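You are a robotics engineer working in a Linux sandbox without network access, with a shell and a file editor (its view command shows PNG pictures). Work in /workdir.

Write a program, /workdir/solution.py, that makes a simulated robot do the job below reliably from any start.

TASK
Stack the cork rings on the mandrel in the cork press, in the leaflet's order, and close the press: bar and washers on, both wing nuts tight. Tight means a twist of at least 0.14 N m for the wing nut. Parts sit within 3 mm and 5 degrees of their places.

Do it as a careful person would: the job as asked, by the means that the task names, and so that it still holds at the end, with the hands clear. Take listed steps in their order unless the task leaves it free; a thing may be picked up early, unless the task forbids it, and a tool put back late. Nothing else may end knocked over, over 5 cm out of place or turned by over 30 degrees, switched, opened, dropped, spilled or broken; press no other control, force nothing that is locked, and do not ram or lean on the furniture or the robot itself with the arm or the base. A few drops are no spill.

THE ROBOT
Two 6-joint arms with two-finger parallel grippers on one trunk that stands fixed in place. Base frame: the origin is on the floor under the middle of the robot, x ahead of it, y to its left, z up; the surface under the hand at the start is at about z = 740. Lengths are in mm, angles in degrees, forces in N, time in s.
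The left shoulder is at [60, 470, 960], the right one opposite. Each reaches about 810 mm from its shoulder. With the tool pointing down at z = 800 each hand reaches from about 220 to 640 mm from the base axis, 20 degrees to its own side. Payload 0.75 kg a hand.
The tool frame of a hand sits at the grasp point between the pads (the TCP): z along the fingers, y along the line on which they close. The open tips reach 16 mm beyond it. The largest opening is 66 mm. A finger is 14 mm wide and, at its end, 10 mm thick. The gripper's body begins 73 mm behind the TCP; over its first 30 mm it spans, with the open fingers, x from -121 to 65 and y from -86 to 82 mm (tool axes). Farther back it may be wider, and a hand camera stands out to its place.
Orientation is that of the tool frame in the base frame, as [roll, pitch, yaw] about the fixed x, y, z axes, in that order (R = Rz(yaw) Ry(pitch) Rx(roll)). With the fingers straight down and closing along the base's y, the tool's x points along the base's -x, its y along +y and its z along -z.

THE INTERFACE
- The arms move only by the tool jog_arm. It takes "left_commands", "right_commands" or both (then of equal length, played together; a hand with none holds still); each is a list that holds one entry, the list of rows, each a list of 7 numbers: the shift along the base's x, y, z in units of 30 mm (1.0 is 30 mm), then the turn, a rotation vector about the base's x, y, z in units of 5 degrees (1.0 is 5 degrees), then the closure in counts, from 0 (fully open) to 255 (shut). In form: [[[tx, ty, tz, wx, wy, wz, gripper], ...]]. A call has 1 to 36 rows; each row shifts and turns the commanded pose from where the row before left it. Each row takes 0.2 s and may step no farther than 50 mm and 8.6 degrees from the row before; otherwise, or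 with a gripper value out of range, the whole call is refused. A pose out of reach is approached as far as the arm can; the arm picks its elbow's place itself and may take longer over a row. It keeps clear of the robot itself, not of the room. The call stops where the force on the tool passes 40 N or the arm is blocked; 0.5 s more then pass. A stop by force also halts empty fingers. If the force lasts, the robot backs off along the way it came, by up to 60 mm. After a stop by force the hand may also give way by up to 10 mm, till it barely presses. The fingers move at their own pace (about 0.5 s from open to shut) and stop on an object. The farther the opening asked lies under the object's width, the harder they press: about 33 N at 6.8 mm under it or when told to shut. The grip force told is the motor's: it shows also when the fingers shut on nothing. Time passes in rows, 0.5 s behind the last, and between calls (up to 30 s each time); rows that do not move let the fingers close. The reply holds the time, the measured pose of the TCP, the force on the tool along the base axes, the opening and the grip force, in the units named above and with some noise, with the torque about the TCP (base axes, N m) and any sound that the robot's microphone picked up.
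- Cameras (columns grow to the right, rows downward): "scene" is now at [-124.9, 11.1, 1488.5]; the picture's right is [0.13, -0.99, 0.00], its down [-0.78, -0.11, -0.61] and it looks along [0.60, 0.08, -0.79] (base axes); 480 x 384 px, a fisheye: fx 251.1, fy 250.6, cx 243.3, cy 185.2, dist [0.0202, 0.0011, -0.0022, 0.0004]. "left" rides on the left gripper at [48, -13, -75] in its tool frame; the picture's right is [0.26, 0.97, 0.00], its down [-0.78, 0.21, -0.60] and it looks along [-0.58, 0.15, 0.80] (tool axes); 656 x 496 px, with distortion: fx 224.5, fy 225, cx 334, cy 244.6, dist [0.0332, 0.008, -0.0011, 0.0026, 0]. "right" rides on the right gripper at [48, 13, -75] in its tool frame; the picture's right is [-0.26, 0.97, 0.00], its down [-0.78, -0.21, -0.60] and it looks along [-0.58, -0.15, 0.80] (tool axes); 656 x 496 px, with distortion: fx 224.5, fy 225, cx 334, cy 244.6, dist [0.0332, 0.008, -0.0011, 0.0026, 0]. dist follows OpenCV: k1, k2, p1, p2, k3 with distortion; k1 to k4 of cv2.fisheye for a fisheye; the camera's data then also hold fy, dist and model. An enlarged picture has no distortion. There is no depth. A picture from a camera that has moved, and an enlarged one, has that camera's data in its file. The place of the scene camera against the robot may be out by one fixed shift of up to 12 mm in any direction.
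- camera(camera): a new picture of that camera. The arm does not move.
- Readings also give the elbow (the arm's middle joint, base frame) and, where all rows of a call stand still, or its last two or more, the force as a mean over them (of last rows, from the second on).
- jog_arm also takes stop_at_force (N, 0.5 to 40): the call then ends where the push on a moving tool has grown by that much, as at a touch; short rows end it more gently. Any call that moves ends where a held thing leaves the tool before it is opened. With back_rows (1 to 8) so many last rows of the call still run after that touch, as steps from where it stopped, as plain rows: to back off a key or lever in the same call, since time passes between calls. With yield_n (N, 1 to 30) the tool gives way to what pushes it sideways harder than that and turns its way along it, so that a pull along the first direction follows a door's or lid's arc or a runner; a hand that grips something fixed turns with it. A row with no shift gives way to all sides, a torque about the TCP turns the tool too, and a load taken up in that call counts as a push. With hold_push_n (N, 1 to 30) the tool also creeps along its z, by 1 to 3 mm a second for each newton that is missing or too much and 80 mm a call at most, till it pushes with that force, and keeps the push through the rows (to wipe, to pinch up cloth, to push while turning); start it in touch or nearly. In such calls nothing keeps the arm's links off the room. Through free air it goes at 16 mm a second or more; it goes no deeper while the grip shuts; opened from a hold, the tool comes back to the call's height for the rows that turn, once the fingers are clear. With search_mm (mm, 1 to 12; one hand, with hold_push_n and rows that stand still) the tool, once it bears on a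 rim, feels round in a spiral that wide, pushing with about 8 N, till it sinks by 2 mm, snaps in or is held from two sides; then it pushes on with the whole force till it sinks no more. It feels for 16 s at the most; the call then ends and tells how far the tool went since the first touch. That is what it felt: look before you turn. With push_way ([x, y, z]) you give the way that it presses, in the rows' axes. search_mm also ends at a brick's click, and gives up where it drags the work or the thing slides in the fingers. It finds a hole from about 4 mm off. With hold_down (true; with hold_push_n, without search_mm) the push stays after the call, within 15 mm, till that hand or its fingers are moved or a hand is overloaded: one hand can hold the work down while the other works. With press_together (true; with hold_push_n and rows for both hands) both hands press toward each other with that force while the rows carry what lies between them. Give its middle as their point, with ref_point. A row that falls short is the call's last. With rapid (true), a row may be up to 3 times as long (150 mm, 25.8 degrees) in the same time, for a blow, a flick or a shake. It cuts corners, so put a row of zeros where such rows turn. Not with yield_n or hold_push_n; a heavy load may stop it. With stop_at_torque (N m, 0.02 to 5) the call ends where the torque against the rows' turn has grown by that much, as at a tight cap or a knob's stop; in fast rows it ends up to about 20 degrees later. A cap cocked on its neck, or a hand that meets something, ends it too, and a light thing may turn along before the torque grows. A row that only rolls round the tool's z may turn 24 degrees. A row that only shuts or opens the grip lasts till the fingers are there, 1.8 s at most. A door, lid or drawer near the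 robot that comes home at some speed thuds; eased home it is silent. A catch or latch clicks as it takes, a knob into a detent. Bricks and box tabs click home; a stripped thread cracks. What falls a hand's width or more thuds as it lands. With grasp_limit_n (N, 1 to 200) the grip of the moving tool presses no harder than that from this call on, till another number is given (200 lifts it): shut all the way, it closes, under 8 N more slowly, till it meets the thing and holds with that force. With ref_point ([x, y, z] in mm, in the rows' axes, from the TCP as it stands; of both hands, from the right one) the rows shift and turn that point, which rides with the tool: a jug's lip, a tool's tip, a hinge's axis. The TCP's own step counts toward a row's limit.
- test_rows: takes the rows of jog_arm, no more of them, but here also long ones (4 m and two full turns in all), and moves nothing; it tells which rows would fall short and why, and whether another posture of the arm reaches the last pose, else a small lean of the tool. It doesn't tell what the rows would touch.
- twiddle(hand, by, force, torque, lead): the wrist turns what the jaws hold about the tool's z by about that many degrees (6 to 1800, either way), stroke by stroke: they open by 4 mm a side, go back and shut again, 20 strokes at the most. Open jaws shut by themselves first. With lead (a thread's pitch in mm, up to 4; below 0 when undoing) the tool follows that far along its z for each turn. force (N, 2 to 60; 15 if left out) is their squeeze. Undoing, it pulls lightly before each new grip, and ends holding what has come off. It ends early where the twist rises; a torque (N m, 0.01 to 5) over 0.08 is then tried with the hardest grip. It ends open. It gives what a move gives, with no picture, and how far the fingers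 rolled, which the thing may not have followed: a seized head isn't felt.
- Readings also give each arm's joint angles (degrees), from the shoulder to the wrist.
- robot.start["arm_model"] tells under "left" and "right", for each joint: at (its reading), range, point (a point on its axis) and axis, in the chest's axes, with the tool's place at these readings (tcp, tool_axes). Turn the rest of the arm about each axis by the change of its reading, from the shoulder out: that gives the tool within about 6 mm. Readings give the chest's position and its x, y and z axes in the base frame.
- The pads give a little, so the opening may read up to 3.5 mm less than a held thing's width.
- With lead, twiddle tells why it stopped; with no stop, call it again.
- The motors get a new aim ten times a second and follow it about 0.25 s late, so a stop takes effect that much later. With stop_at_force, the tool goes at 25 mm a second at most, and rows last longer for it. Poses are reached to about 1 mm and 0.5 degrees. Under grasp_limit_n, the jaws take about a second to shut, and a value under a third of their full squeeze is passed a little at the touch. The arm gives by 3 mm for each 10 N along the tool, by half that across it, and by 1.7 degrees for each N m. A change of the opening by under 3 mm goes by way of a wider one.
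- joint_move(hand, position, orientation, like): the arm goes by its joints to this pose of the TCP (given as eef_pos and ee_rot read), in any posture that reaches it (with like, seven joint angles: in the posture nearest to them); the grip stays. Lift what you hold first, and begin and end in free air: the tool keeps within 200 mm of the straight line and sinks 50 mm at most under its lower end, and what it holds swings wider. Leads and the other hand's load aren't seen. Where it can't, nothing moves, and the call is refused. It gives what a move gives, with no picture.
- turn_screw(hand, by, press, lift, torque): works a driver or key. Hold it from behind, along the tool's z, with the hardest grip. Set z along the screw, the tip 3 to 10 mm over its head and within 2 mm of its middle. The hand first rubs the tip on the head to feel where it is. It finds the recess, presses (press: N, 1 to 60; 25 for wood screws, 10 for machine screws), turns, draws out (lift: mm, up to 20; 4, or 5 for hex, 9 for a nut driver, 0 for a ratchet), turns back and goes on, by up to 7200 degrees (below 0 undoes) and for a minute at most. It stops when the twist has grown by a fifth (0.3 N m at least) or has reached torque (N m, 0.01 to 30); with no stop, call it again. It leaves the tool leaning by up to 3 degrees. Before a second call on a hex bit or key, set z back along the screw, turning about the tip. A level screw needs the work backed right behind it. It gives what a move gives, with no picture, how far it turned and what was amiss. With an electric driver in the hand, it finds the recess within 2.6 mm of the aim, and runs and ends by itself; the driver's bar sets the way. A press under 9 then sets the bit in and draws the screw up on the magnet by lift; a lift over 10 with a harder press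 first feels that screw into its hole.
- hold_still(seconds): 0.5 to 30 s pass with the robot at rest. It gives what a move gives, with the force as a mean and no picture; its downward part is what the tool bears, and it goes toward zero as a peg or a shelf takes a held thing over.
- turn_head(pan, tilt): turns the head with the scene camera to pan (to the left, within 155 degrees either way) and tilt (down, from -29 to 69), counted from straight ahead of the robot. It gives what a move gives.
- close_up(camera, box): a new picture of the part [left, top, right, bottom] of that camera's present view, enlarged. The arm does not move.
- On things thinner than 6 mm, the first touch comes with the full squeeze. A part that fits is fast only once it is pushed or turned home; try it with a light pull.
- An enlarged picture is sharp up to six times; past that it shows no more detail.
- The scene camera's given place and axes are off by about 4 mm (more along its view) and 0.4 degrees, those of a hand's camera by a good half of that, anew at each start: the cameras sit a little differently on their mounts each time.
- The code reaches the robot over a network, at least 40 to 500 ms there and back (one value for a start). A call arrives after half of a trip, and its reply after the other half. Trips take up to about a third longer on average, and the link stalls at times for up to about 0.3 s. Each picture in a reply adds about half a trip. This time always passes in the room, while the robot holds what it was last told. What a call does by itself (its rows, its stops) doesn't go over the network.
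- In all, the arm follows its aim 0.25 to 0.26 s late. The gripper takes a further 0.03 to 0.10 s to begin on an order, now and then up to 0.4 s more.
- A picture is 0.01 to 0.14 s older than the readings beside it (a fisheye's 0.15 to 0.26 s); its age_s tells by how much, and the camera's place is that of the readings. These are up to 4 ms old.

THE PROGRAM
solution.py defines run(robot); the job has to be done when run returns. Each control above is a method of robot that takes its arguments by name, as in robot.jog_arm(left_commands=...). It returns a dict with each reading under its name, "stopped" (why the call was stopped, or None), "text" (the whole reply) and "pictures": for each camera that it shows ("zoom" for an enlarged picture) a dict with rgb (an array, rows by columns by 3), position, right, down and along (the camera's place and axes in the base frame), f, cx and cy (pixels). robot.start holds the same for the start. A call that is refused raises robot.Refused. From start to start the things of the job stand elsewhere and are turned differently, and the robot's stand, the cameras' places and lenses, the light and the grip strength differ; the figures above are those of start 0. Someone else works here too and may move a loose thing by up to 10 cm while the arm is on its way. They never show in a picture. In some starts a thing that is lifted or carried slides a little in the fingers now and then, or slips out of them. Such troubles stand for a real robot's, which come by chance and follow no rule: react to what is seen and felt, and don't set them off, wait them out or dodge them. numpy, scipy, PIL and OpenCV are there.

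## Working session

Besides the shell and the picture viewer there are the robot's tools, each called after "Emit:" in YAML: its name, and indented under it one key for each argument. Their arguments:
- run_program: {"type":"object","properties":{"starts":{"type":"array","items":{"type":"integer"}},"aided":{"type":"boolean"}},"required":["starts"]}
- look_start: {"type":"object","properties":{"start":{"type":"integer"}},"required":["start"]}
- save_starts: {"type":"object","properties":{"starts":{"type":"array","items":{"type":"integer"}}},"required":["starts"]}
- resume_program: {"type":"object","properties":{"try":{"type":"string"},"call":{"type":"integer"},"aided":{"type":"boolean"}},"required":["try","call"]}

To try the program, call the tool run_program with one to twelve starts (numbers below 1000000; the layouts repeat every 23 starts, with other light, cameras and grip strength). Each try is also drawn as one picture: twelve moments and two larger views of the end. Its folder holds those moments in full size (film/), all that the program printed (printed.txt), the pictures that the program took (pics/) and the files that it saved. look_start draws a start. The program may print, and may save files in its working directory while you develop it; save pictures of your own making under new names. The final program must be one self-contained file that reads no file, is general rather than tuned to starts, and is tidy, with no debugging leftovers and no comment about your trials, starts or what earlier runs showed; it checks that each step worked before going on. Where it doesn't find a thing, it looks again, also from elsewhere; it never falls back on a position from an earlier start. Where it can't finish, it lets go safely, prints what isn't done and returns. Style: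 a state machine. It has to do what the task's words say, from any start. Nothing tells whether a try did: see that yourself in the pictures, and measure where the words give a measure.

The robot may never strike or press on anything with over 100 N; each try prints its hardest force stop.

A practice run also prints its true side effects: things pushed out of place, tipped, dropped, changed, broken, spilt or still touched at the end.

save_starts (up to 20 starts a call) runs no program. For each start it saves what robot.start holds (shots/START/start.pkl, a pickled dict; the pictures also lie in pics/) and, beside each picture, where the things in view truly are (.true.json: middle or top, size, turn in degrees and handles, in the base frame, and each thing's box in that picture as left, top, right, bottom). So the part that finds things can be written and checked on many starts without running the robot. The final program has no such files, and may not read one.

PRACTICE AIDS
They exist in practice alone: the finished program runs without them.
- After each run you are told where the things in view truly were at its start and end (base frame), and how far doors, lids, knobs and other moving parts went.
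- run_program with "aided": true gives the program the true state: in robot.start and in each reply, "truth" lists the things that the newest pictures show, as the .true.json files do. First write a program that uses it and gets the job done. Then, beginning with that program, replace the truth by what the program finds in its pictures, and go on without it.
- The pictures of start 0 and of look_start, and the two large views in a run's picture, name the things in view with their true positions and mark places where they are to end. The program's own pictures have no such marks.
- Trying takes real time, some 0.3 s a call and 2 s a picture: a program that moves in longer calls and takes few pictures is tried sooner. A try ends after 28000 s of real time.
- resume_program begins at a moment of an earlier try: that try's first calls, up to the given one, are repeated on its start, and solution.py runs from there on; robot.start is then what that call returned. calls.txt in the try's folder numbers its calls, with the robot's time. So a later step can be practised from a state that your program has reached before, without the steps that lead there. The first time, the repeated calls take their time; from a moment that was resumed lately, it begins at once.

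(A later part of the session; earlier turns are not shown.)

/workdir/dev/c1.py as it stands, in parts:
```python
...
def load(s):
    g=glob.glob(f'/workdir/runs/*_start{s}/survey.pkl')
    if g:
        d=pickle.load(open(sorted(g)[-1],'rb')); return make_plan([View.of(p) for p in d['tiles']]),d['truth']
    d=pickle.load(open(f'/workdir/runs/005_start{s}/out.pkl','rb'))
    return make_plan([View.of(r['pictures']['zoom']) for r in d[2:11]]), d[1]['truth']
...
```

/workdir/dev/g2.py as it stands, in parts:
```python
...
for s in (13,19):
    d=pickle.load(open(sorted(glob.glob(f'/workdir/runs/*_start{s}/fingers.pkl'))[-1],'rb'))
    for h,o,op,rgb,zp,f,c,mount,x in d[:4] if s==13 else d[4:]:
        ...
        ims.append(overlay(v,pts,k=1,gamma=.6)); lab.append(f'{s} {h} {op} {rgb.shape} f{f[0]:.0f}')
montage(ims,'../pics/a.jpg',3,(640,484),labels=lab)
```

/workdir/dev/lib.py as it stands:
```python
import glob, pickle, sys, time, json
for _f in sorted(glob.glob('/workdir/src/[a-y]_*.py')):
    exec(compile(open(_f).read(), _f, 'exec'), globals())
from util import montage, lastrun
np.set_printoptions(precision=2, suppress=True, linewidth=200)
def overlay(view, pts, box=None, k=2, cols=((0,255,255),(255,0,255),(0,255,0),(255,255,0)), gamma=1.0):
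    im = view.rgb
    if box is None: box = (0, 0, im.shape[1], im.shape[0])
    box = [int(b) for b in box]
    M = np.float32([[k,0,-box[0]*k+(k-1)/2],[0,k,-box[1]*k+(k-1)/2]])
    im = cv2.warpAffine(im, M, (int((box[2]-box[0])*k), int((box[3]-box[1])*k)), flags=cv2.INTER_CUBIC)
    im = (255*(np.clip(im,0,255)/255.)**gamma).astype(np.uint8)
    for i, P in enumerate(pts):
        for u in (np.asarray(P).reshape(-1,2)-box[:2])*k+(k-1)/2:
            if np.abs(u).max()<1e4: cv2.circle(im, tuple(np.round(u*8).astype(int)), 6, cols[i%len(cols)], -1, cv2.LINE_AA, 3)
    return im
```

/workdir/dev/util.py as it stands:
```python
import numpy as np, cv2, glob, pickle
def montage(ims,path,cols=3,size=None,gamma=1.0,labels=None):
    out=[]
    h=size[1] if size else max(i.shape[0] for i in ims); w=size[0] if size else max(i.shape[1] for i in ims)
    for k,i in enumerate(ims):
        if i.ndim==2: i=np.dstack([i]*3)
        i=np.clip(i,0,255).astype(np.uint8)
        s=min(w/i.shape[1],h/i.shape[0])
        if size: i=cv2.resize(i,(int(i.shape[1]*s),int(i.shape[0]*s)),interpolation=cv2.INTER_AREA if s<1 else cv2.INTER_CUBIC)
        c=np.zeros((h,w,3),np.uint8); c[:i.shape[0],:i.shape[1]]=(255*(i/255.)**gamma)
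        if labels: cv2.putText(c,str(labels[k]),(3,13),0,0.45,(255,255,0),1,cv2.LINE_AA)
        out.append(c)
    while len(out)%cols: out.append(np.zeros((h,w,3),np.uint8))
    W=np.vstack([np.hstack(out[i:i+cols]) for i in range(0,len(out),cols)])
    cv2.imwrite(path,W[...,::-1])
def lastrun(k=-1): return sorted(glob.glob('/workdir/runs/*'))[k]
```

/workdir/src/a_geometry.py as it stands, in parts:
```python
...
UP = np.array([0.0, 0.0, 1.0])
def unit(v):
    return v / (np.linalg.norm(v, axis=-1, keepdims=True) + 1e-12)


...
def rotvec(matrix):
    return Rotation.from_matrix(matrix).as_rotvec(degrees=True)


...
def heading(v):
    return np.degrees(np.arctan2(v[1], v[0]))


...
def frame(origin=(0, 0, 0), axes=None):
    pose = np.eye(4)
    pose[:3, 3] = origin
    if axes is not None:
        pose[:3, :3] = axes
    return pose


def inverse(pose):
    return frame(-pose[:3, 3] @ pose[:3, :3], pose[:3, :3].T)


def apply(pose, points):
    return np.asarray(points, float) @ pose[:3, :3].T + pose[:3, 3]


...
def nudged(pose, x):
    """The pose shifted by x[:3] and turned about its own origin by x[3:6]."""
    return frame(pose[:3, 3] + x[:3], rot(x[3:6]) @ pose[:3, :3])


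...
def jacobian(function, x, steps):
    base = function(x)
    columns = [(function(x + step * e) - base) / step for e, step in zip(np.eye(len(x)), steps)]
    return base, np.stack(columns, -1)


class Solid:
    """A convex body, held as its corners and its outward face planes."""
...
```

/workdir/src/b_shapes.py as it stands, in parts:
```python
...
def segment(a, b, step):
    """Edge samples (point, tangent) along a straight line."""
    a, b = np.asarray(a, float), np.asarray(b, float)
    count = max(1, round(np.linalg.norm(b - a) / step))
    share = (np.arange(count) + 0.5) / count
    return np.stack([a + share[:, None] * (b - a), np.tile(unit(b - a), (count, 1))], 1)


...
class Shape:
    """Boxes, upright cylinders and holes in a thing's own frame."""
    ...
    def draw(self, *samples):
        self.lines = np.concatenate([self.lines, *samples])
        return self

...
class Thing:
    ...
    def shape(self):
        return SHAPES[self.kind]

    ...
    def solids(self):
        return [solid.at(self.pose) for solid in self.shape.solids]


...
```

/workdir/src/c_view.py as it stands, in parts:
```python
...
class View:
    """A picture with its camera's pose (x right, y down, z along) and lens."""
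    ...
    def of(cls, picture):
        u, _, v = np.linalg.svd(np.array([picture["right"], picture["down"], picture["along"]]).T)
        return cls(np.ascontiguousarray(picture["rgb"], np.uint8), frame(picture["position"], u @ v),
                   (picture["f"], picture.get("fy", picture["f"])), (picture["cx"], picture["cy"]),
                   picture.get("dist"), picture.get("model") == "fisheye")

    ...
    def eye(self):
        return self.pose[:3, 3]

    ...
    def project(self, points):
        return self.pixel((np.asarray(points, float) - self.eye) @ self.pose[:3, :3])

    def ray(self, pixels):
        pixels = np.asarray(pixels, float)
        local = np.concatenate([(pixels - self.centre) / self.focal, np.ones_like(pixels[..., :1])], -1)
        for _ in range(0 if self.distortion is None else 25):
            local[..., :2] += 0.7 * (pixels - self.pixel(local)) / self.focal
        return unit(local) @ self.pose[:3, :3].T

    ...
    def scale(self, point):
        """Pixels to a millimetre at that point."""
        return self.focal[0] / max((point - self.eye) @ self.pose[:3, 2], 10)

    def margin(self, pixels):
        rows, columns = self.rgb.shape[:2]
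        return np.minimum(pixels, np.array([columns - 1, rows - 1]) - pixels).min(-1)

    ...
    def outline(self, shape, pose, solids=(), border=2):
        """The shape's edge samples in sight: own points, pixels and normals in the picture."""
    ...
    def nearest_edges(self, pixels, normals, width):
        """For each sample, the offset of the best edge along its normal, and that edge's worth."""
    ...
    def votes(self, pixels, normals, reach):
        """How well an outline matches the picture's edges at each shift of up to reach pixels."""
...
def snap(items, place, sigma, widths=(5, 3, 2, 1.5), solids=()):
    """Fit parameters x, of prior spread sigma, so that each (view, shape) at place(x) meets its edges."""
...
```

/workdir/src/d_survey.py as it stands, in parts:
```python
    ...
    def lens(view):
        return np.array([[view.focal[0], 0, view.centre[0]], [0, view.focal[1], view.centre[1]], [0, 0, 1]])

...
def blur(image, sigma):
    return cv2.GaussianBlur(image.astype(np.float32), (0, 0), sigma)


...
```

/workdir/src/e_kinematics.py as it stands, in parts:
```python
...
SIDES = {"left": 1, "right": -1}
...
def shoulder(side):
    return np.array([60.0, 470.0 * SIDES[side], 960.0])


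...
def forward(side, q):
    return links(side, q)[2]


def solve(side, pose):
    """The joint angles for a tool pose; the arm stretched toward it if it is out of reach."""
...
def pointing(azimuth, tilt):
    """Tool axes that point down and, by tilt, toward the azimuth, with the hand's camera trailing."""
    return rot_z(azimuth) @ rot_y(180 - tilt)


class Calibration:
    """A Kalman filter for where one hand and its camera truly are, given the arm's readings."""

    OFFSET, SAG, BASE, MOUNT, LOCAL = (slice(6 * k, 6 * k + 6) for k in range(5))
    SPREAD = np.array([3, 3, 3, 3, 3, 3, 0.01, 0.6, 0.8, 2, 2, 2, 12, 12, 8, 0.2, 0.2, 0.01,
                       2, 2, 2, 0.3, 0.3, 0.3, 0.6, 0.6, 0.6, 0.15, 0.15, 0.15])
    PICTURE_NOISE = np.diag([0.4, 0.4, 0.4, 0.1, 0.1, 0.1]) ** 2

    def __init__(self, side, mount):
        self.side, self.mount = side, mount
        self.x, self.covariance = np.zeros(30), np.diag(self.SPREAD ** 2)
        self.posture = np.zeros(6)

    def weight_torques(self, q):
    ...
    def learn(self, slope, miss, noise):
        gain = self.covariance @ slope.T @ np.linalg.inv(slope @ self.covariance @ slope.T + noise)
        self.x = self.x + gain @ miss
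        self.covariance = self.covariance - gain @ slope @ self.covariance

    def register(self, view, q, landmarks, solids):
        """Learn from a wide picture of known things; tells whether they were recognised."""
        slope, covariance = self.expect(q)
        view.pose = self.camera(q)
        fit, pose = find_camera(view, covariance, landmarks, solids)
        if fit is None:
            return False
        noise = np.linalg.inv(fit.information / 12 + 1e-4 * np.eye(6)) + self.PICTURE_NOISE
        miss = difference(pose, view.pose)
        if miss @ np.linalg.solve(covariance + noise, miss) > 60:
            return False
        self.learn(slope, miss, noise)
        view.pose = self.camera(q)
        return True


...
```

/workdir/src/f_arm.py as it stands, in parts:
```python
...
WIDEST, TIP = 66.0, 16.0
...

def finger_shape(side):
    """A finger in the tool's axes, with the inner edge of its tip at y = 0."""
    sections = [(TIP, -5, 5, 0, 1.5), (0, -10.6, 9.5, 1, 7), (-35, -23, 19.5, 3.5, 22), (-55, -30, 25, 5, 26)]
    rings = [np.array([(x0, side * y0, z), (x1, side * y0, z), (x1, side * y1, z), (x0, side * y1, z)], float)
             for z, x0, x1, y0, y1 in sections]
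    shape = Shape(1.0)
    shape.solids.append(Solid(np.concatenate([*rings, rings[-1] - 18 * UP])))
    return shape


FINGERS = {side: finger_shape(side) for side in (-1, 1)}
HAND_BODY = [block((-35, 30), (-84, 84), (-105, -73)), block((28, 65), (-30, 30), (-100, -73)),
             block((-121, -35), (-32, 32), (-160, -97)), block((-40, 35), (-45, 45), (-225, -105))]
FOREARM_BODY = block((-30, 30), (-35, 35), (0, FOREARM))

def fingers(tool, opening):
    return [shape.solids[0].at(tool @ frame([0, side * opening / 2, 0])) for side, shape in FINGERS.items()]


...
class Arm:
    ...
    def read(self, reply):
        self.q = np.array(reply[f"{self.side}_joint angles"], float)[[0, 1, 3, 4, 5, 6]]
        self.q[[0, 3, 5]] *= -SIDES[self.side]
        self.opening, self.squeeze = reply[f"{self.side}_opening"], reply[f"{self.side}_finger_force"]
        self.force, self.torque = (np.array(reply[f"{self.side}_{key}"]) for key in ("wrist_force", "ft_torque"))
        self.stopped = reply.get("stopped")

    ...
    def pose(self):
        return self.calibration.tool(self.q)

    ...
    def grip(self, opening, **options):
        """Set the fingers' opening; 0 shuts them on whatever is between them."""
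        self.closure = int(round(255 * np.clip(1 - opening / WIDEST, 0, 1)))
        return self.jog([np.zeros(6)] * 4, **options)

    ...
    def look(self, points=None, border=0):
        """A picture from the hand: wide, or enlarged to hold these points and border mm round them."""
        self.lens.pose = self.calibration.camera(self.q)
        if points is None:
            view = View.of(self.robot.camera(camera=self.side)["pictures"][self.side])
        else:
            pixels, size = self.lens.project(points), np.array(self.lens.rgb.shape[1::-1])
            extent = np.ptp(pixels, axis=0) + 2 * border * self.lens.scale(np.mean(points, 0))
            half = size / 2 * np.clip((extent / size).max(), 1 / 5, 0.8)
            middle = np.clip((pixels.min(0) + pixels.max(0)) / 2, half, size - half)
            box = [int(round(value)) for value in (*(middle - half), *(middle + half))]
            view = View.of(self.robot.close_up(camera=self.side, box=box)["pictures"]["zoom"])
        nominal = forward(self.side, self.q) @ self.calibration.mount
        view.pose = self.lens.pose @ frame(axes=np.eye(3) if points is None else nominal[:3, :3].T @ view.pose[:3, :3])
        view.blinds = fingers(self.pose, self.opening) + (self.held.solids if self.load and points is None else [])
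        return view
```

```bash
cd /workdir/dev; export OMP_NUM_THREADS=1 OPENBLAS_NUM_THREADS=1; cat > g3.py <<'E'
from lib import *
for s in (13,19,20):
    D=sorted(glob.glob(f'/workdir/runs/*_start{s}/fingers.pkl'))[-1]
    d=pickle.load(open(D,'rb'))
    for h,o,op,rgb,zp,f,c,mount,x in d:
        j=json.load(open(D.replace('fingers.pkl',f'pics/000_{h}.json'))); j['rgb']=np.zeros((496,656,3))
        L=View.of(j); L.pose=nudged(mount,x[18:24]); points=np.array([[0,-o/2,0],[0,o/2,0]])
        pixels, size = L.project(points), np.array([656,496])
        extent = np.ptp(pixels, axis=0) + 2 * 22 * L.scale(np.mean(points, 0))
        half = size / 2 * np.clip((extent / size).max(), 1 / 5, 0.8)
        middle = np.clip((pixels.min(0) + pixels.max(0)) / 2, half, size - half)
        box = np.array([int(round(value)) for value in (*(middle - half), *(middle + half))])
        L.pose=np.eye(4); r=L.ray((box[:2]+box[2:])/2-.5); z=View(rgb,zp,f,c)
        print(s,h,box,rgb.shape[:2],c,f[0],'axis',np.degrees(np.cross(r,zp[:3,2])).round(2),'rot',rotvec(zp[:3,:3]).round(2),'corner',(L.project(z.ray([-.5,-.5]))-box[:2]).round(1),(L.project(z.ray(np.array(rgb.shape[1::-1])-.5))-box[2:]).round(1))
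    print(j['position'],mount[:3,3],rotvec(mount[:3,:3]))
E
python3 g3.py
```

```text
13 left [190 125 467 334] (502, 656) [342.1 285.7] 538.8 axis [-3.84  1.6   0.01] rot [ 0.12  0.07 -0.07] corner [-1.8 -3.4] [0.9 1.8]
13 left [226 150 437 310] (502, 656) [336.7 295.4] 703.2 axis [-3.81  0.8   0.  ] rot [ 0.03  0.03 -0.05] corner [-0.8 -1.4] [0.4 1.1]
13 left [247 165 418 295] (502, 656) [334.6 306.2] 865.7 axis [-3.78  0.57  0.  ] rot [ 0.05  0.06 -0.03] corner [-0.3 -1. ] [0.3 0.5]
13 left [256 172 410 289] (502, 656) [333.  310.3] 959.9 axis [-3.72  0.45  0.  ] rot [-0.01  0.07 -0.08] corner [-0.2 -0.6] [0.4 0.6]
13 right [206 130 474 332] (502, 656) [315.  283.2] 556.6 axis [-3.66 -1.34  0.01] rot [-0.08  0.06  0.12] corner [-0.8 -2.3] [0.9 3.4]
13 right [234 154 439 309] (502, 656) [321.1 292.1] 723.8 axis [-3.54 -0.44  0.01] rot [-0.08  0.07  0.01] corner [-0.3 -1.1] [0.6 1.8]
13 right [252 169 419 295] (502, 656) [323.  299.8] 886.2 axis [-3.37 -0.21  0.  ] rot [-0.04  0.04 -0.01] corner [-0.2 -1.1] [0.2 1.3]
13 right [260 175 410 289] (502, 656) [324.4 305.4] 985.8 axis [-3.38 -0.05  0.  ] rot [-0.05  0.08 -0.01] corner [ 0.  -0.4] [0.4 0.8]
[340.2, -368.1, 1139.1] [ 45.42  12.51 -75.06] [-25.66 -33.43 100.85]
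19 left [190 125 460 329] (502, 656) [350.7 292.6] 552.2 axis [-4.61  2.42 -0.  ] rot [-0.02  0.   -0.03] corner [-1.9 -2.7] [0.6 2.2]
19 left [224 150 431 306] (502, 656) [349.4 302.6] 716.7 axis [-4.37  1.81  0.  ] rot [-0.03  0.03  0.08] corner [-0.5 -1.9] [0.2 1.9]
19 left [245 165 412 292] (502, 656) [350.2 313.4] 886.2 axis [-4.37  1.38 -0.01] rot [-0.16 -0.15  0.1 ] corner [-0.9 -0.4] [-0.7  1.4]
19 left [254 171 404 285] (502, 656) [350.5 322.8] 985.8 axis [-4.45  1.47  0.  ] rot [-0.11  0.07 -0.06] corner [-0.1 -0.2] [0.3 1. ]
19 right [206 138 469 337] (502, 656) [320.9 267.9] 566.8 axis [-1.91 -0.75  0.  ] rot [0.03 0.01 0.21] corner [-0.9 -2.6] [0.4 2.6]
19 right [234 162 435 314] (502, 656) [327.4 271.9] 737.8 axis [-1.82 -0.01 -0.  ] rot [-0.02 -0.01  0.11] corner [-0.5 -1.5] [0.  1.6]
19 right [252 177 415 300] (502, 656) [330.9 274.8] 907.7 axis [-1.57  0.24 -0.  ] rot [ 0.11 -0.02  0.16] corner [-0.3 -1.9] [-0.3  0.9]
19 right [260 183 406 294] (502, 656) [333.1 277.7] 1012.5 axis [-1.54  0.38  0.  ] rot [ 0.14 -0.01  0.18] corner [-0.1 -1.4] [-0.2  0.3]
[255.7, -167.6, 1170.8] [ 48.98  13.62 -73.52] [-25.67 -33.49 100.68]
20 left [198 132 464 333] (502, 656) [336.6 279.9] 560.5 axis [-3.16  0.86 -0.  ] rot [ 0.04 -0.03 -0.08] corner [-1.9 -2.6] [0.5 1.8]
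20 left [232 156 435 310] (502, 656) [330.6 287.6] 730.4 axis [-3.03  0.24 -0.  ] rot [ 0.05 -0.02 -0.09] corner [-1.  -1.3] [0.2 0.8]
20 left [252 171 417 295] (502, 656) [326.9 296.5] 896.6 axis [-2.92 -0.02 -0.  ] rot [ 0.16 -0.02 -0.04] corner [-0.7 -2.2] [-0.1  0.7]
20 left [261 177 409 289] (502, 656) [324.3 301.7] 999.2 axis [-2.99 -0.14 -0.  ] rot [ 0.09 -0.02 -0.01] corner [-0.4 -1.3] [-0.1  0.5]
20 right [199 130 470 335] (502, 656) [328.2 279.3] 550.3 axis [-3.21 -0.07 -0.  ] rot [-0.01 -0.07  0.04] corner [-1.9 -2.5] [0.3 2.3]
20 right [228 155 435 311] (502, 656) [336.8 286.9] 716.7 axis [-2.96  0.72 -0.  ] rot [ 0.11 -0.05  0.12] corner [-0.9 -2.6] [-0.3  1.4]
20 right [247 170 415 297] (502, 656) [340.5 293.7] 880.9 axis [-2.93  0.83 -0.  ] rot [ 0.02 -0.06 -0.02] corner [-0.8 -1.3] [-0.3  0.9]
20 right [254 176 406 291] (502, 656) [345.8 298.2] 972.7 axis [-2.89  1.11 -0.  ] rot [ 0.06 -0.04 -0.08] corner [-0.6 -1.2] [-0.1  0.5]
[257.7, -166.3, 1174.8] [ 48.65  12.24 -74.  ] [-25.8  -33.4  100.78]
```

```bash
cd /workdir/dev; export OMP_NUM_THREADS=1 OPENBLAS_NUM_THREADS=1; cat > g4.py <<'E'
from lib import *
A=[]
for s in range(12,23):
    d=pickle.load(open(sorted(glob.glob(f'/workdir/runs/*_start{s}/fingers.pkl'))[-1],'rb'))
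    for k in (0,4): A.append((s,d[k][0],d[k][7],d[k][8][18:24],[(e[2],View(e[3],np.eye(4),e[5],e[6])) for e in d[k:k+4]]))
names='xa xb y0 t ka kb s kc so xp zp kp kq zc'.split()
def lines(g,side,op):
    xa,xb,y0,t,ka,kb,s,kc,so,xp,zp,kp,kq,zc=g; T=16
    P=lambda x,y,z:np.array([x,side*(y+op/2),z])
    a,b,c,p=P(xa,y0,T),P(xb,y0,T),P(xa,y0+t,T+zc),P(xp,y0+s*(T-zp),zp)
    D=lambda k,y,L:L*np.array([k,side*y,-1])
    out=[]
    def seg(u,v,n): sh=(np.arange(n)+.5)/n; out.append(np.stack([u+sh[:,None]*(v-u),np.tile(unit(v-u),(n,1))],1))
    seg(a,b,12); seg(b,b+D(kb,s,30),25); seg(c,c+D(kc,so,22),22); seg(a,c,2); seg(a,a+D(ka,s,25),15); seg(p,p+D(kp,s,15),10); seg(p,p+D(kq,s,15),10)
    return np.concatenate(out)
grp=np.repeat(np.arange(7),[12,25,22,2,15,10,10])
g=np.array([6,-4,0,1.5,.3,-.35,.06,.3,.36,1,3,.3,-.35,0.]); g0=g.copy(); sig=np.array([3,3,1,1,.2,.2,.1,.2,.2,3,5,.2,.2,.3])
def proj(g,m,mount,op,v):
    v.pose=nudged(mount,m); E=np.concatenate([lines(g,sd,op) for sd in(-1,1)]); px=v.project(E[:,0]); t=unit(v.project(E[:,0]+.1*E[:,1])-px)
    face=np.concatenate([np.full(len(grp),sd*(v.eye[1]-sd*(op/2+g[2]+g[6]*91))<-5)|(grp<4) for sd in(-1,1)])
    return px,t[:,::-1]*[-1,1],face&(v.margin(px)>5)
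M=np.zeros((len(A),6))
for i,(s,h,mount,x,V) in enumerate(A):
    op,v=V[1]; px,nr,ok=proj(g,M[i],mount,op,v); ok&=np.tile(grp<4,2); R=70
    vt=blur(v.votes(px[ok],nr[ok],R),3); pk=np.array(cv2.minMaxLoc(vt)[3])-R
    M[i,:3]=-mount[:3,:2]@pk/v.scale(np.array([0,0,10]))
n=len(g); ms=np.array([2,2,2,.25,.25,.25])
for w in (14,10,8,6,5,4,3,3,2,2,2):
    N=n+6*len(A); H=np.diag(np.r_[sig**-2,np.tile(ms**-2,len(A))]*1.); b=-np.r_[(g-g0)/sig**2,(M/ms**2).ravel()]; sc=np.zeros((len(A),7)); ct=sc+1e-9
    for i,(s,h,mount,x,V) in enumerate(A):
        for op,v in V:
            px,nr,ok=proj(g,M[i],mount,op,v); 
            if w>7: ok&=np.tile(grp<4,2)
            o,wt=v.nearest_edges(px[ok],nr[ok],w)
            J=jacobian(lambda y:((proj(y[:n],y[n:],mount,op,v)[0]-px)*nr).sum(1)[ok],np.r_[g,M[i]],np.full(n+6,1e-3))[1]
            G=np.tile(grp,2)[ok]; sc[i]+=np.bincount(G,wt*np.exp(-(o/1)**2),7); ct[i]+=np.bincount(G,None,7)
            wt=wt/(1+(o/(.5*w))**2)**2; idx=np.r_[:n,n+6*i:n+6*i+6]; H[np.ix_(idx,idx)]+=J.T@(J*wt[:,None]); b[idx]+=J.T@(wt*o)
    x=np.linalg.solve(H,b); g+=x[:n]; M+=x[n:].reshape(-1,6)
    print(w,(sc/ct).mean(0))
print(dict(zip(names,g.round(3).tolist())),np.sqrt(np.diag(np.linalg.inv(H)))[:n+6])
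print(M.mean(0),M.std(0)); print((sc.sum(1)/ct.sum(1)))
for i in range(6): print(A[i][:2],M[i],A[i][3],A[i][2][:3,3]+M[i,:3])
print('true mount sd',np.std([(a[2][:3,3]+m[:3])*[1,SIDES[a[1]],1] for a,m in zip(A,M)],0),np.mean([(a[2][:3,3]+m[:3])*[1,SIDES[a[1]],1] for a,m in zip(A,M)],0),'ekf',np.std([a[3]-m for a,m in zip(A,M)],0),np.mean([a[3]-m for a,m in zip(A,M)],0))
ims=[]
for i in (2,15):
    s,h,mount,x,V=A[i]
    for op,v in (V[0],V[2]): px,nr,ok=proj(g,M[i],mount,op,v); ims.append(overlay(v,[px[ok]],k=1,gamma=.6))
montage(ims,'../pics/a.jpg',2)
E
python3 g4.py
```

```text
14 [0.19 0.1  0.15 0.13 0.   0.   0.  ]
10 [0.5  0.36 0.31 0.53 0.   0.   0.  ]
8 [0.6  0.54 0.7  0.7  0.   0.   0.  ]
6 [0.62 0.62 0.79 0.73 0.11 0.08 0.07]
5 [0.65 0.63 0.79 0.72 0.16 0.12 0.08]
4 [0.65 0.65 0.8  0.68 0.19 0.17 0.1 ]
3 [0.65 0.66 0.82 0.66 0.21 0.22 0.11]
3 [0.66 0.66 0.83 0.65 0.21 0.26 0.11]
2 [0.66 0.66 0.84 0.65 0.23 0.31 0.12]
2 [0.66 0.66 0.85 0.65 0.22 0.32 0.12]
2 [0.66 0.66 0.85 0.65 0.23 0.34 0.11]
{'xa': 8.336, 'xb': -1.754, 'y0': -0.138, 't': 2.114, 'ka': 0.305, 'kb': -0.352, 's': 0.098, 'kc': 0.195, 'so': 0.451, 'xp': 0.88, 'zp': 2.75, 'kp': 0.245, 'kq': -0.355, 'zc': -0.771} [0.42 0.42 0.01 0.05 0.   0.   0.   0.   0.   0.42 0.09 0.   0.01 0.07 0.42 0.1  0.09 0.05 0.08 0.04]
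[-0.09  0.27 -0.39 -0.08  0.01 -0.03] [2.52 1.84 2.14 0.27 0.12 0.12]
[0.6  0.63 0.4  0.62 0.65 0.57 0.59 0.34 0.59 0.65 0.28 0.54 0.59 0.49 0.61 0.58 0.59 0.64 0.65 0.55 0.6  0.62]
(12, 'left') [-0.52  1.05 -2.39 -0.37 -0.06 -0.1 ] [ 1.25  0.57 -2.2  -0.3  -0.39 -0.04] [ 47.14 -13.   -77.59]
(12, 'right') [ 2.54 -2.53  0.12  0.12  0.03  0.19] [ 3.13 -2.   -0.34  0.14 -0.13  0.07] [ 48.69  11.9  -74.5 ]
(13, 'left') [-2.83  2.52  3.75 -0.33  0.12 -0.08] [-2.47  1.89  1.53 -0.06  0.16 -0.01] [ 46.15 -11.41 -71.82]
(13, 'right') [ 2.81 -2.57  0.49 -0.06 -0.08  0.15] [ 3.3   0.05 -0.69 -0.01 -0.15  0.01] [ 48.23   9.94 -74.57]
(14, 'left') [-1.83 -0.21 -1.25  0.23 -0.14  0.  ] [-0.52 -0.3  -1.41  0.08 -0.27  0.02] [ 45.66 -13.82 -76.01]
(14, 'right') [-2.12 -0.42 -1.85 -0.16  0.16 -0.21] [-0.3   0.59 -0.4  -0.02  0.09  0.01] [ 47.17  13.05 -75.74]
true mount sd [1.89 1.33 1.93] [ 47.42 -12.31 -75.32] ekf [0.75 1.17 1.53 0.19 0.11 0.12] [ 0.86  0.42  0.17  0.05 -0.13  0.02]
```

View /workdir/pics/a.jpg

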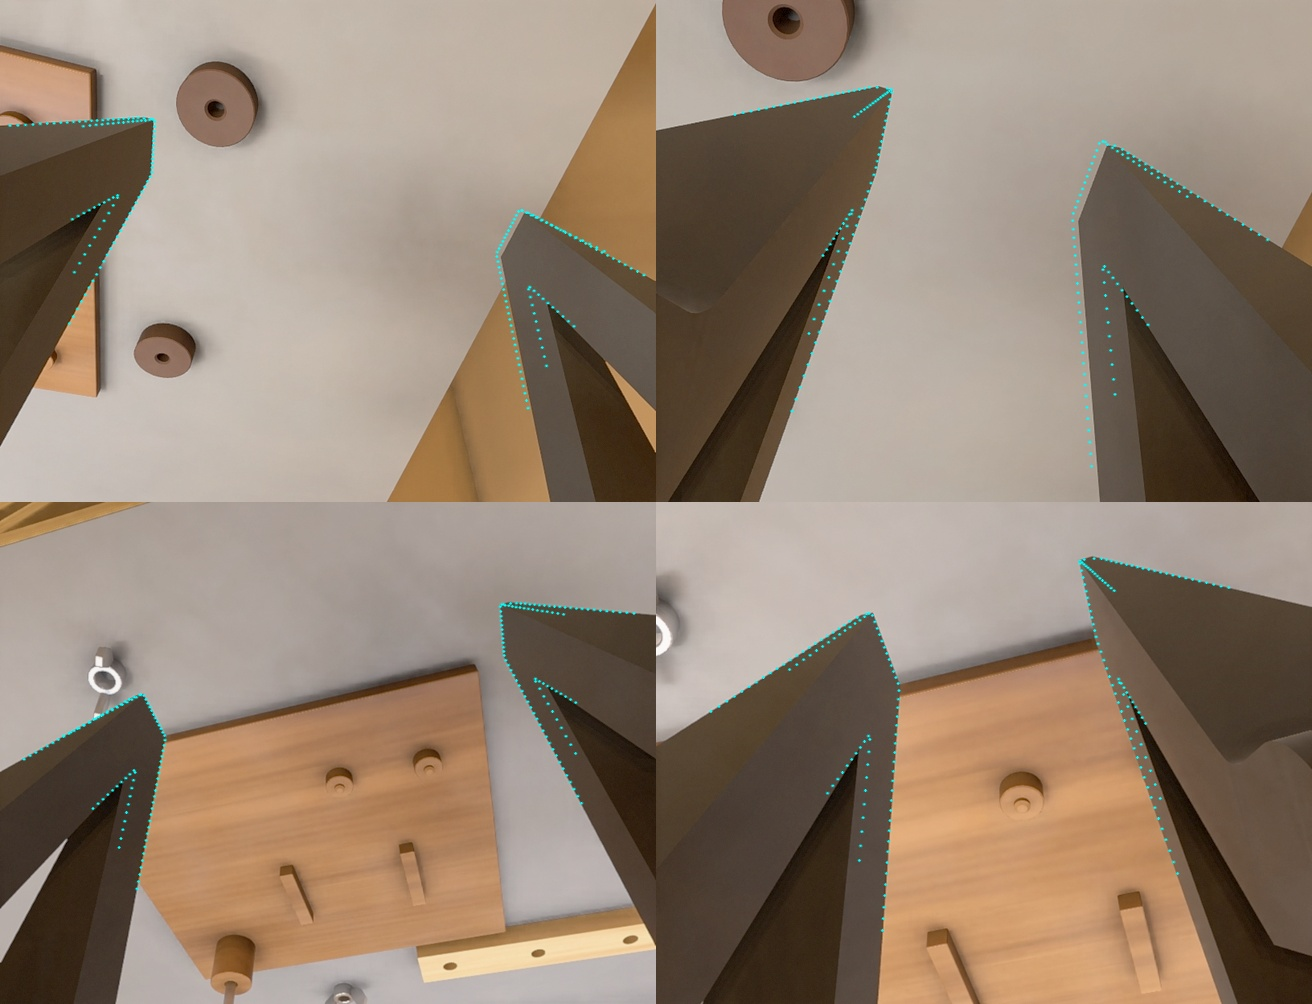

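```bash
cd /workdir/dev; export OMP_NUM_THREADS=1 OPENBLAS_NUM_THREADS=1; sed -i 's/^g=np.array(\[6,-4.*g0=g.copy();/g=np.array([8.3,-1.7,-.1,2,.2,-.35,.09,.2,.45,1.6,0,.2,-.35,-.5]); g0=g.copy();/; s/for w in (14,10,8,6,5,4,3,3,2,2,2)/for w in (20,20,14,14,10,8,6,6,6,5,4,3,3,2,2,2)/; s/^    print(w,(sc/    if w<3: print(w,(sc/' g4.py; python3 g4.py
```

```text
2 [0.74 0.68 0.88 0.77 0.58 0.8  0.74]
2 [0.74 0.68 0.88 0.76 0.58 0.81 0.74]
2 [0.74 0.68 0.88 0.75 0.58 0.81 0.74]
{'xa': 8.476, 'xb': -1.52, 'y0': -0.105, 't': 1.71, 'ka': 0.193, 'kb': -0.357, 's': 0.101, 'kc': 0.194, 'so': 0.451, 'xp': 2.245, 'zp': -1.738, 'kp': 0.193, 'kq': -0.36, 'zc': -0.063} [0.42 0.42 0.   0.04 0.   0.   0.   0.   0.   0.42 0.04 0.   0.   0.05 0.42 0.07 0.09 0.04 0.07 0.03]
[-0.02  0.29 -0.18 -0.04  0.07 -0.05] [2.72 1.93 2.58 0.2  0.12 0.11]
[0.74 0.74 0.73 0.75 0.81 0.75 0.7  0.77 0.75 0.79 0.83 0.68 0.76 0.59 0.75 0.7  0.72 0.81 0.79 0.71 0.72 0.73]
(12, 'left') [-0.28  1.26 -2.63 -0.25 -0.01 -0.06] [ 1.25  0.57 -2.2  -0.3  -0.39 -0.04] [ 47.39 -12.79 -77.83]
(12, 'right') [ 2.72 -2.96 -0.07 -0.05  0.13  0.04] [ 3.13 -2.   -0.34  0.14 -0.13  0.07] [ 48.87  11.48 -74.69]
(13, 'left') [-3.32  2.56  5.29 -0.06  0.2  -0.23] [-2.47  1.89  1.53 -0.06  0.16 -0.01] [ 45.67 -11.37 -70.28]
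(13, 'right') [ 3.03 -2.86  0.18 -0.21  0.01  0.06] [ 3.3   0.05 -0.69 -0.01 -0.15  0.01] [ 48.45   9.65 -74.87]
(14, 'left') [-1.58 -0.13 -1.46  0.29 -0.1   0.01] [-0.52 -0.3  -1.41  0.08 -0.27  0.02] [ 45.91 -13.74 -76.21]
(14, 'right') [-2.   -0.24 -2.   -0.1   0.26 -0.14] [-0.3   0.59 -0.4  -0.02  0.09  0.01] [ 47.29  13.23 -75.89]
true mount sd [2.11 1.36 2.31] [ 47.49 -12.12 -75.11] ekf [0.71 1.19 1.91 0.14 0.11 0.12] [ 0.79  0.4  -0.04  0.02 -0.2   0.03]
```

View /workdir/pics/a.jpg

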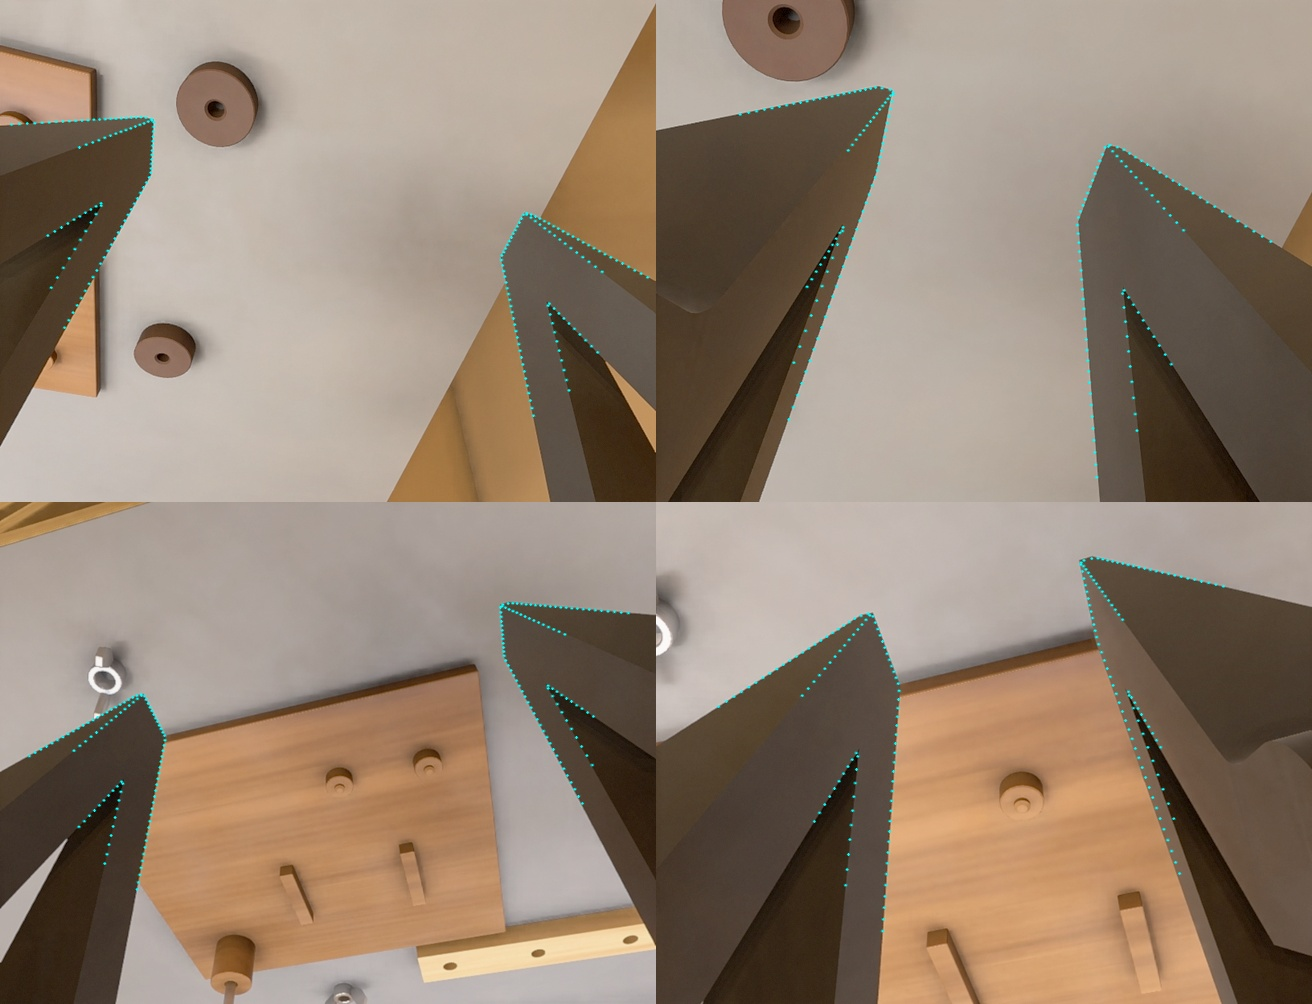

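```bash
cd /workdir; export OMP_NUM_THREADS=1 OPENBLAS_NUM_THREADS=1; python3 - <<'E'
import re
p='/workdir/src/f_arm.py'; s=open(p).read()
a=s.index('def finger_shape'); b=s.index('FINGERS =')
s=s[:a]+'''def finger_shape(side):
    """A finger in the tool's axes, with the inner edge of its tip at y = 0."""
    def section(back):
        xs, ys = (-1.5 - 0.357 * back, 8.5 + 0.193 * back), (0.101 * back - 0.1, min(1.6 + 0.451 * back, 26))
        return np.array([(xs[i], side * ys[k], TIP - back) for i, k in ((0, 0), (1, 0), (1, 1), (0, 1))])

    tip, near, pocket = section(0), section(22), np.array([2.25, side * 1.7, -1.74])
    shape = Shape(1.0).draw(segment(tip[0], tip[1], 0.8), *(segment(tip[k], near[k], 1) for k in range(3)),
                            *(segment(pocket, pocket + 0.6 * (near[k] - tip[k]), 1.3) for k in range(2)))
    shape.solids.append(Solid(np.concatenate([tip, section(54), section(72), section(72) - 17 * UP])))
    return shape


'''+s[b:]
s=s.replace('''        nominal = forward(self.side, self.q) @ self.calibration.mount
        view.pose = self.lens.pose @ frame(axes=np.eye(3) if points is None else nominal[:3, :3].T @ view.pose[:3, :3])
''','''        view.pose = self.lens.pose
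''')
s=s.rstrip()+'''

    def find_fingers(self):
        """Learn how the camera sits on the hand from how it sees the fingertips."""
        items, offsets = [], []
        for opening in (26, WIDEST):
            self.grip(opening)
            view = self.look(apply(self.pose, [[0, -opening / 2, 0], [0, opening / 2, 0]]), 22)
            view.pose, view.blinds = self.calibration.mount, []
            items += [(view, shape) for shape in FINGERS.values()]
            offsets += [frame([0, side * self.opening / 2, 0]) for side in FINGERS]
        return self.calibration.register_mount(items, offsets)


'''
open(p,'w').write(s)
p='/workdir/src/e_kinematics.py'; s=open(p).read()
s=s.replace('''    def register(self, view, q, landmarks, solids):''','''    def register_mount(self, items, offsets):
        """Learn from (view, finger) pairs, each finger at its offset from the tool; tells whether they fit."""
        view, fits = items[0][0], []
        _, pixels, normals = map(np.concatenate, zip(*(view.outline(shape, offset)
                                                       for (_, shape), offset in zip(items[:2], offsets))))
        peak = np.subtract(cv2.minMaxLoc(blur(view.votes(pixels, normals, 90), 3))[3], 90)
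        across = -self.mount[:3, :2] @ peak / view.scale(np.zeros(3))
        for depth in (-4, 0, 4):
            guess = np.r_[across + depth * self.mount[:3, 2], 0, 0, 0]
            fit = snap(items, lambda x: [self.mount @ inverse(nudged(self.mount, guess + x)) @ offset
                                         for offset in offsets], [3, 3, 3, 0.2, 0.2, 0.2], (14, 9, 6, 4, 3, 2))
            fits.append((fit, guess + fit.x))
        fit, mount = max(fits, key=lambda f: f[0].score)
        if fit.score > 0.4:
            self.learn(np.eye(30)[self.MOUNT], mount - self.x[self.MOUNT],
                       np.linalg.inv(fit.information / 20 + 1e-3 * np.eye(6)))
        return fit.score > 0.4

    def register(self, view, q, landmarks, solids):''')
s=s.replace("2, 2, 2, 0.3, 0.3, 0.3, 0.6","2.5, 2.5, 2.5, 0.22, 0.22, 0.22, 0.6")
open(p,'w').write(s)
E
cd dev; cat > g5.py <<'E'
from lib import *
for s in range(12,23):
    d=pickle.load(open(sorted(glob.glob(f'/workdir/runs/*_start{s}/fingers.pkl'))[-1],'rb'))
    for k in (0,4):
        C=Calibration(d[k][0],d[k][7]); items=[];offs=[]
        for e in (d[k+2],d[k]):
            v=View(e[3],C.mount,e[5],e[6]); items+=[(v,sh) for sh in FINGERS.values()]; offs+=[frame([0,sd*e[2]/2,0]) for sd in FINGERS]
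        t=time.time(); ok=C.register_mount(items,offs)
        if s<15 or not ok: print(s,ok,C.x[18:24],np.sqrt(np.diag(C.covariance))[18:24],round(time.time()-t,1))
for s in range(23):
    W=pickle.load(open(f'/tmp/world{s}.pkl','rb')); P=W[0][1]; r=[]
    for sd in(-1,1):
        p=apply(P,[0,sd*58,200]); best=(99,'')
        for h in SIDES:
            az=heading(p-shoulder(h))
            for t in range(0,60):
                if solve(h,frame(p,pointing(az,t)))[2]>28: best=min(best,(t,h[0])); break
        r.append(best)
    print(s,P[:2,3].round(),round(heading(P[:3,0]),1),r,end=' | ')
E
ls /tmp/world*.pkl | wc -l; python3 g5.py
```

```text
23
12 True [-0.28  1.53 -2.58 -0.15  0.03  0.03] [0.23 0.24 0.22 0.13 0.16 0.08] 0.4
12 True [ 2.77 -3.04  0.06 -0.09  0.08  0.02] [0.23 0.23 0.22 0.12 0.16 0.09] 0.3
13 True [-3.13  2.83  5.17  0.03  0.13 -0.12] [0.21 0.25 0.21 0.14 0.16 0.09] 0.3
13 True [ 3.07 -2.64  0.12 -0.11  0.02  0.13] [0.23 0.28 0.21 0.14 0.16 0.1 ] 0.3
14 True [-1.65 -0.42 -1.46  0.13 -0.03 -0.05] [0.23 0.29 0.21 0.15 0.16 0.09] 0.4
14 True [-1.82 -0.21 -1.75 -0.07  0.11 -0.12] [0.23 0.28 0.23 0.14 0.16 0.09] 0.4
0 [472.  20.] 0.3 [(8, 'r'), (0, 'l')] | 1 [427.  15.] -0.2 [(0, 'r'), (0, 'l')] | 2 [475.  24.] 0.1 [(9, 'r'), (0, 'l')] | 3 [418. -30.] -0.1 [(0, 'r'), (0, 'l')] | 4 [525. -35.] -0.3 [(8, 'r'), (21, 'l')] | 5 [476. -79.] 0.1 [(0, 'r'), (12, 'r')] | 6 [ 434. -129.] 0.4 [(0, 'r'), (0, 'r')] | 7 [379. -36.] -0.2 [(0, 'r'), (0, 'l')] | 8 [422.  70.] 0.5 [(4, 'l'), (0, 'l')] | 9 [481.  26.] 0.3 [(10, 'r'), (0, 'l')] | 10 [422. -30.] -0.1 [(0, 'r'), (0, 'l')] | 11 [472. 219.] 0.1 [(0, 'l'), (0, 'l')] | 12 [476.  24.] -0.0 [(9, 'r'), (0, 'l')] | 13 [ 429. -180.] 0.2 [(0, 'r'), (0, 'r')] | 14 [422. -32.] -0.2 [(0, 'r'), (1, 'l')] | 15 [421. -30.] 0.2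 [(0, 'r'), (0, 'l')] | 16 [430. -35.] 0.2 [(0, 'r'), (3, 'l')] | 17 [476. 126.] -0.4 [(2, 'l'), (0, 'l')] | 18 [474.  23.] 0.1 [(9, 'r'), (0, 'l')] | 19 [479. -80.] 0.2 [(0, 'r'), (12, 'r')] | 20 [470. -82.] 0.3 [(0, 'r'), (10, 'r')] | 21 [475. -79.] 0.3 [(0, 'r'), (11, 'r')] | 22 [528. -31.] 0.0 [(9, 'r'), (21, 'l')] | 
```

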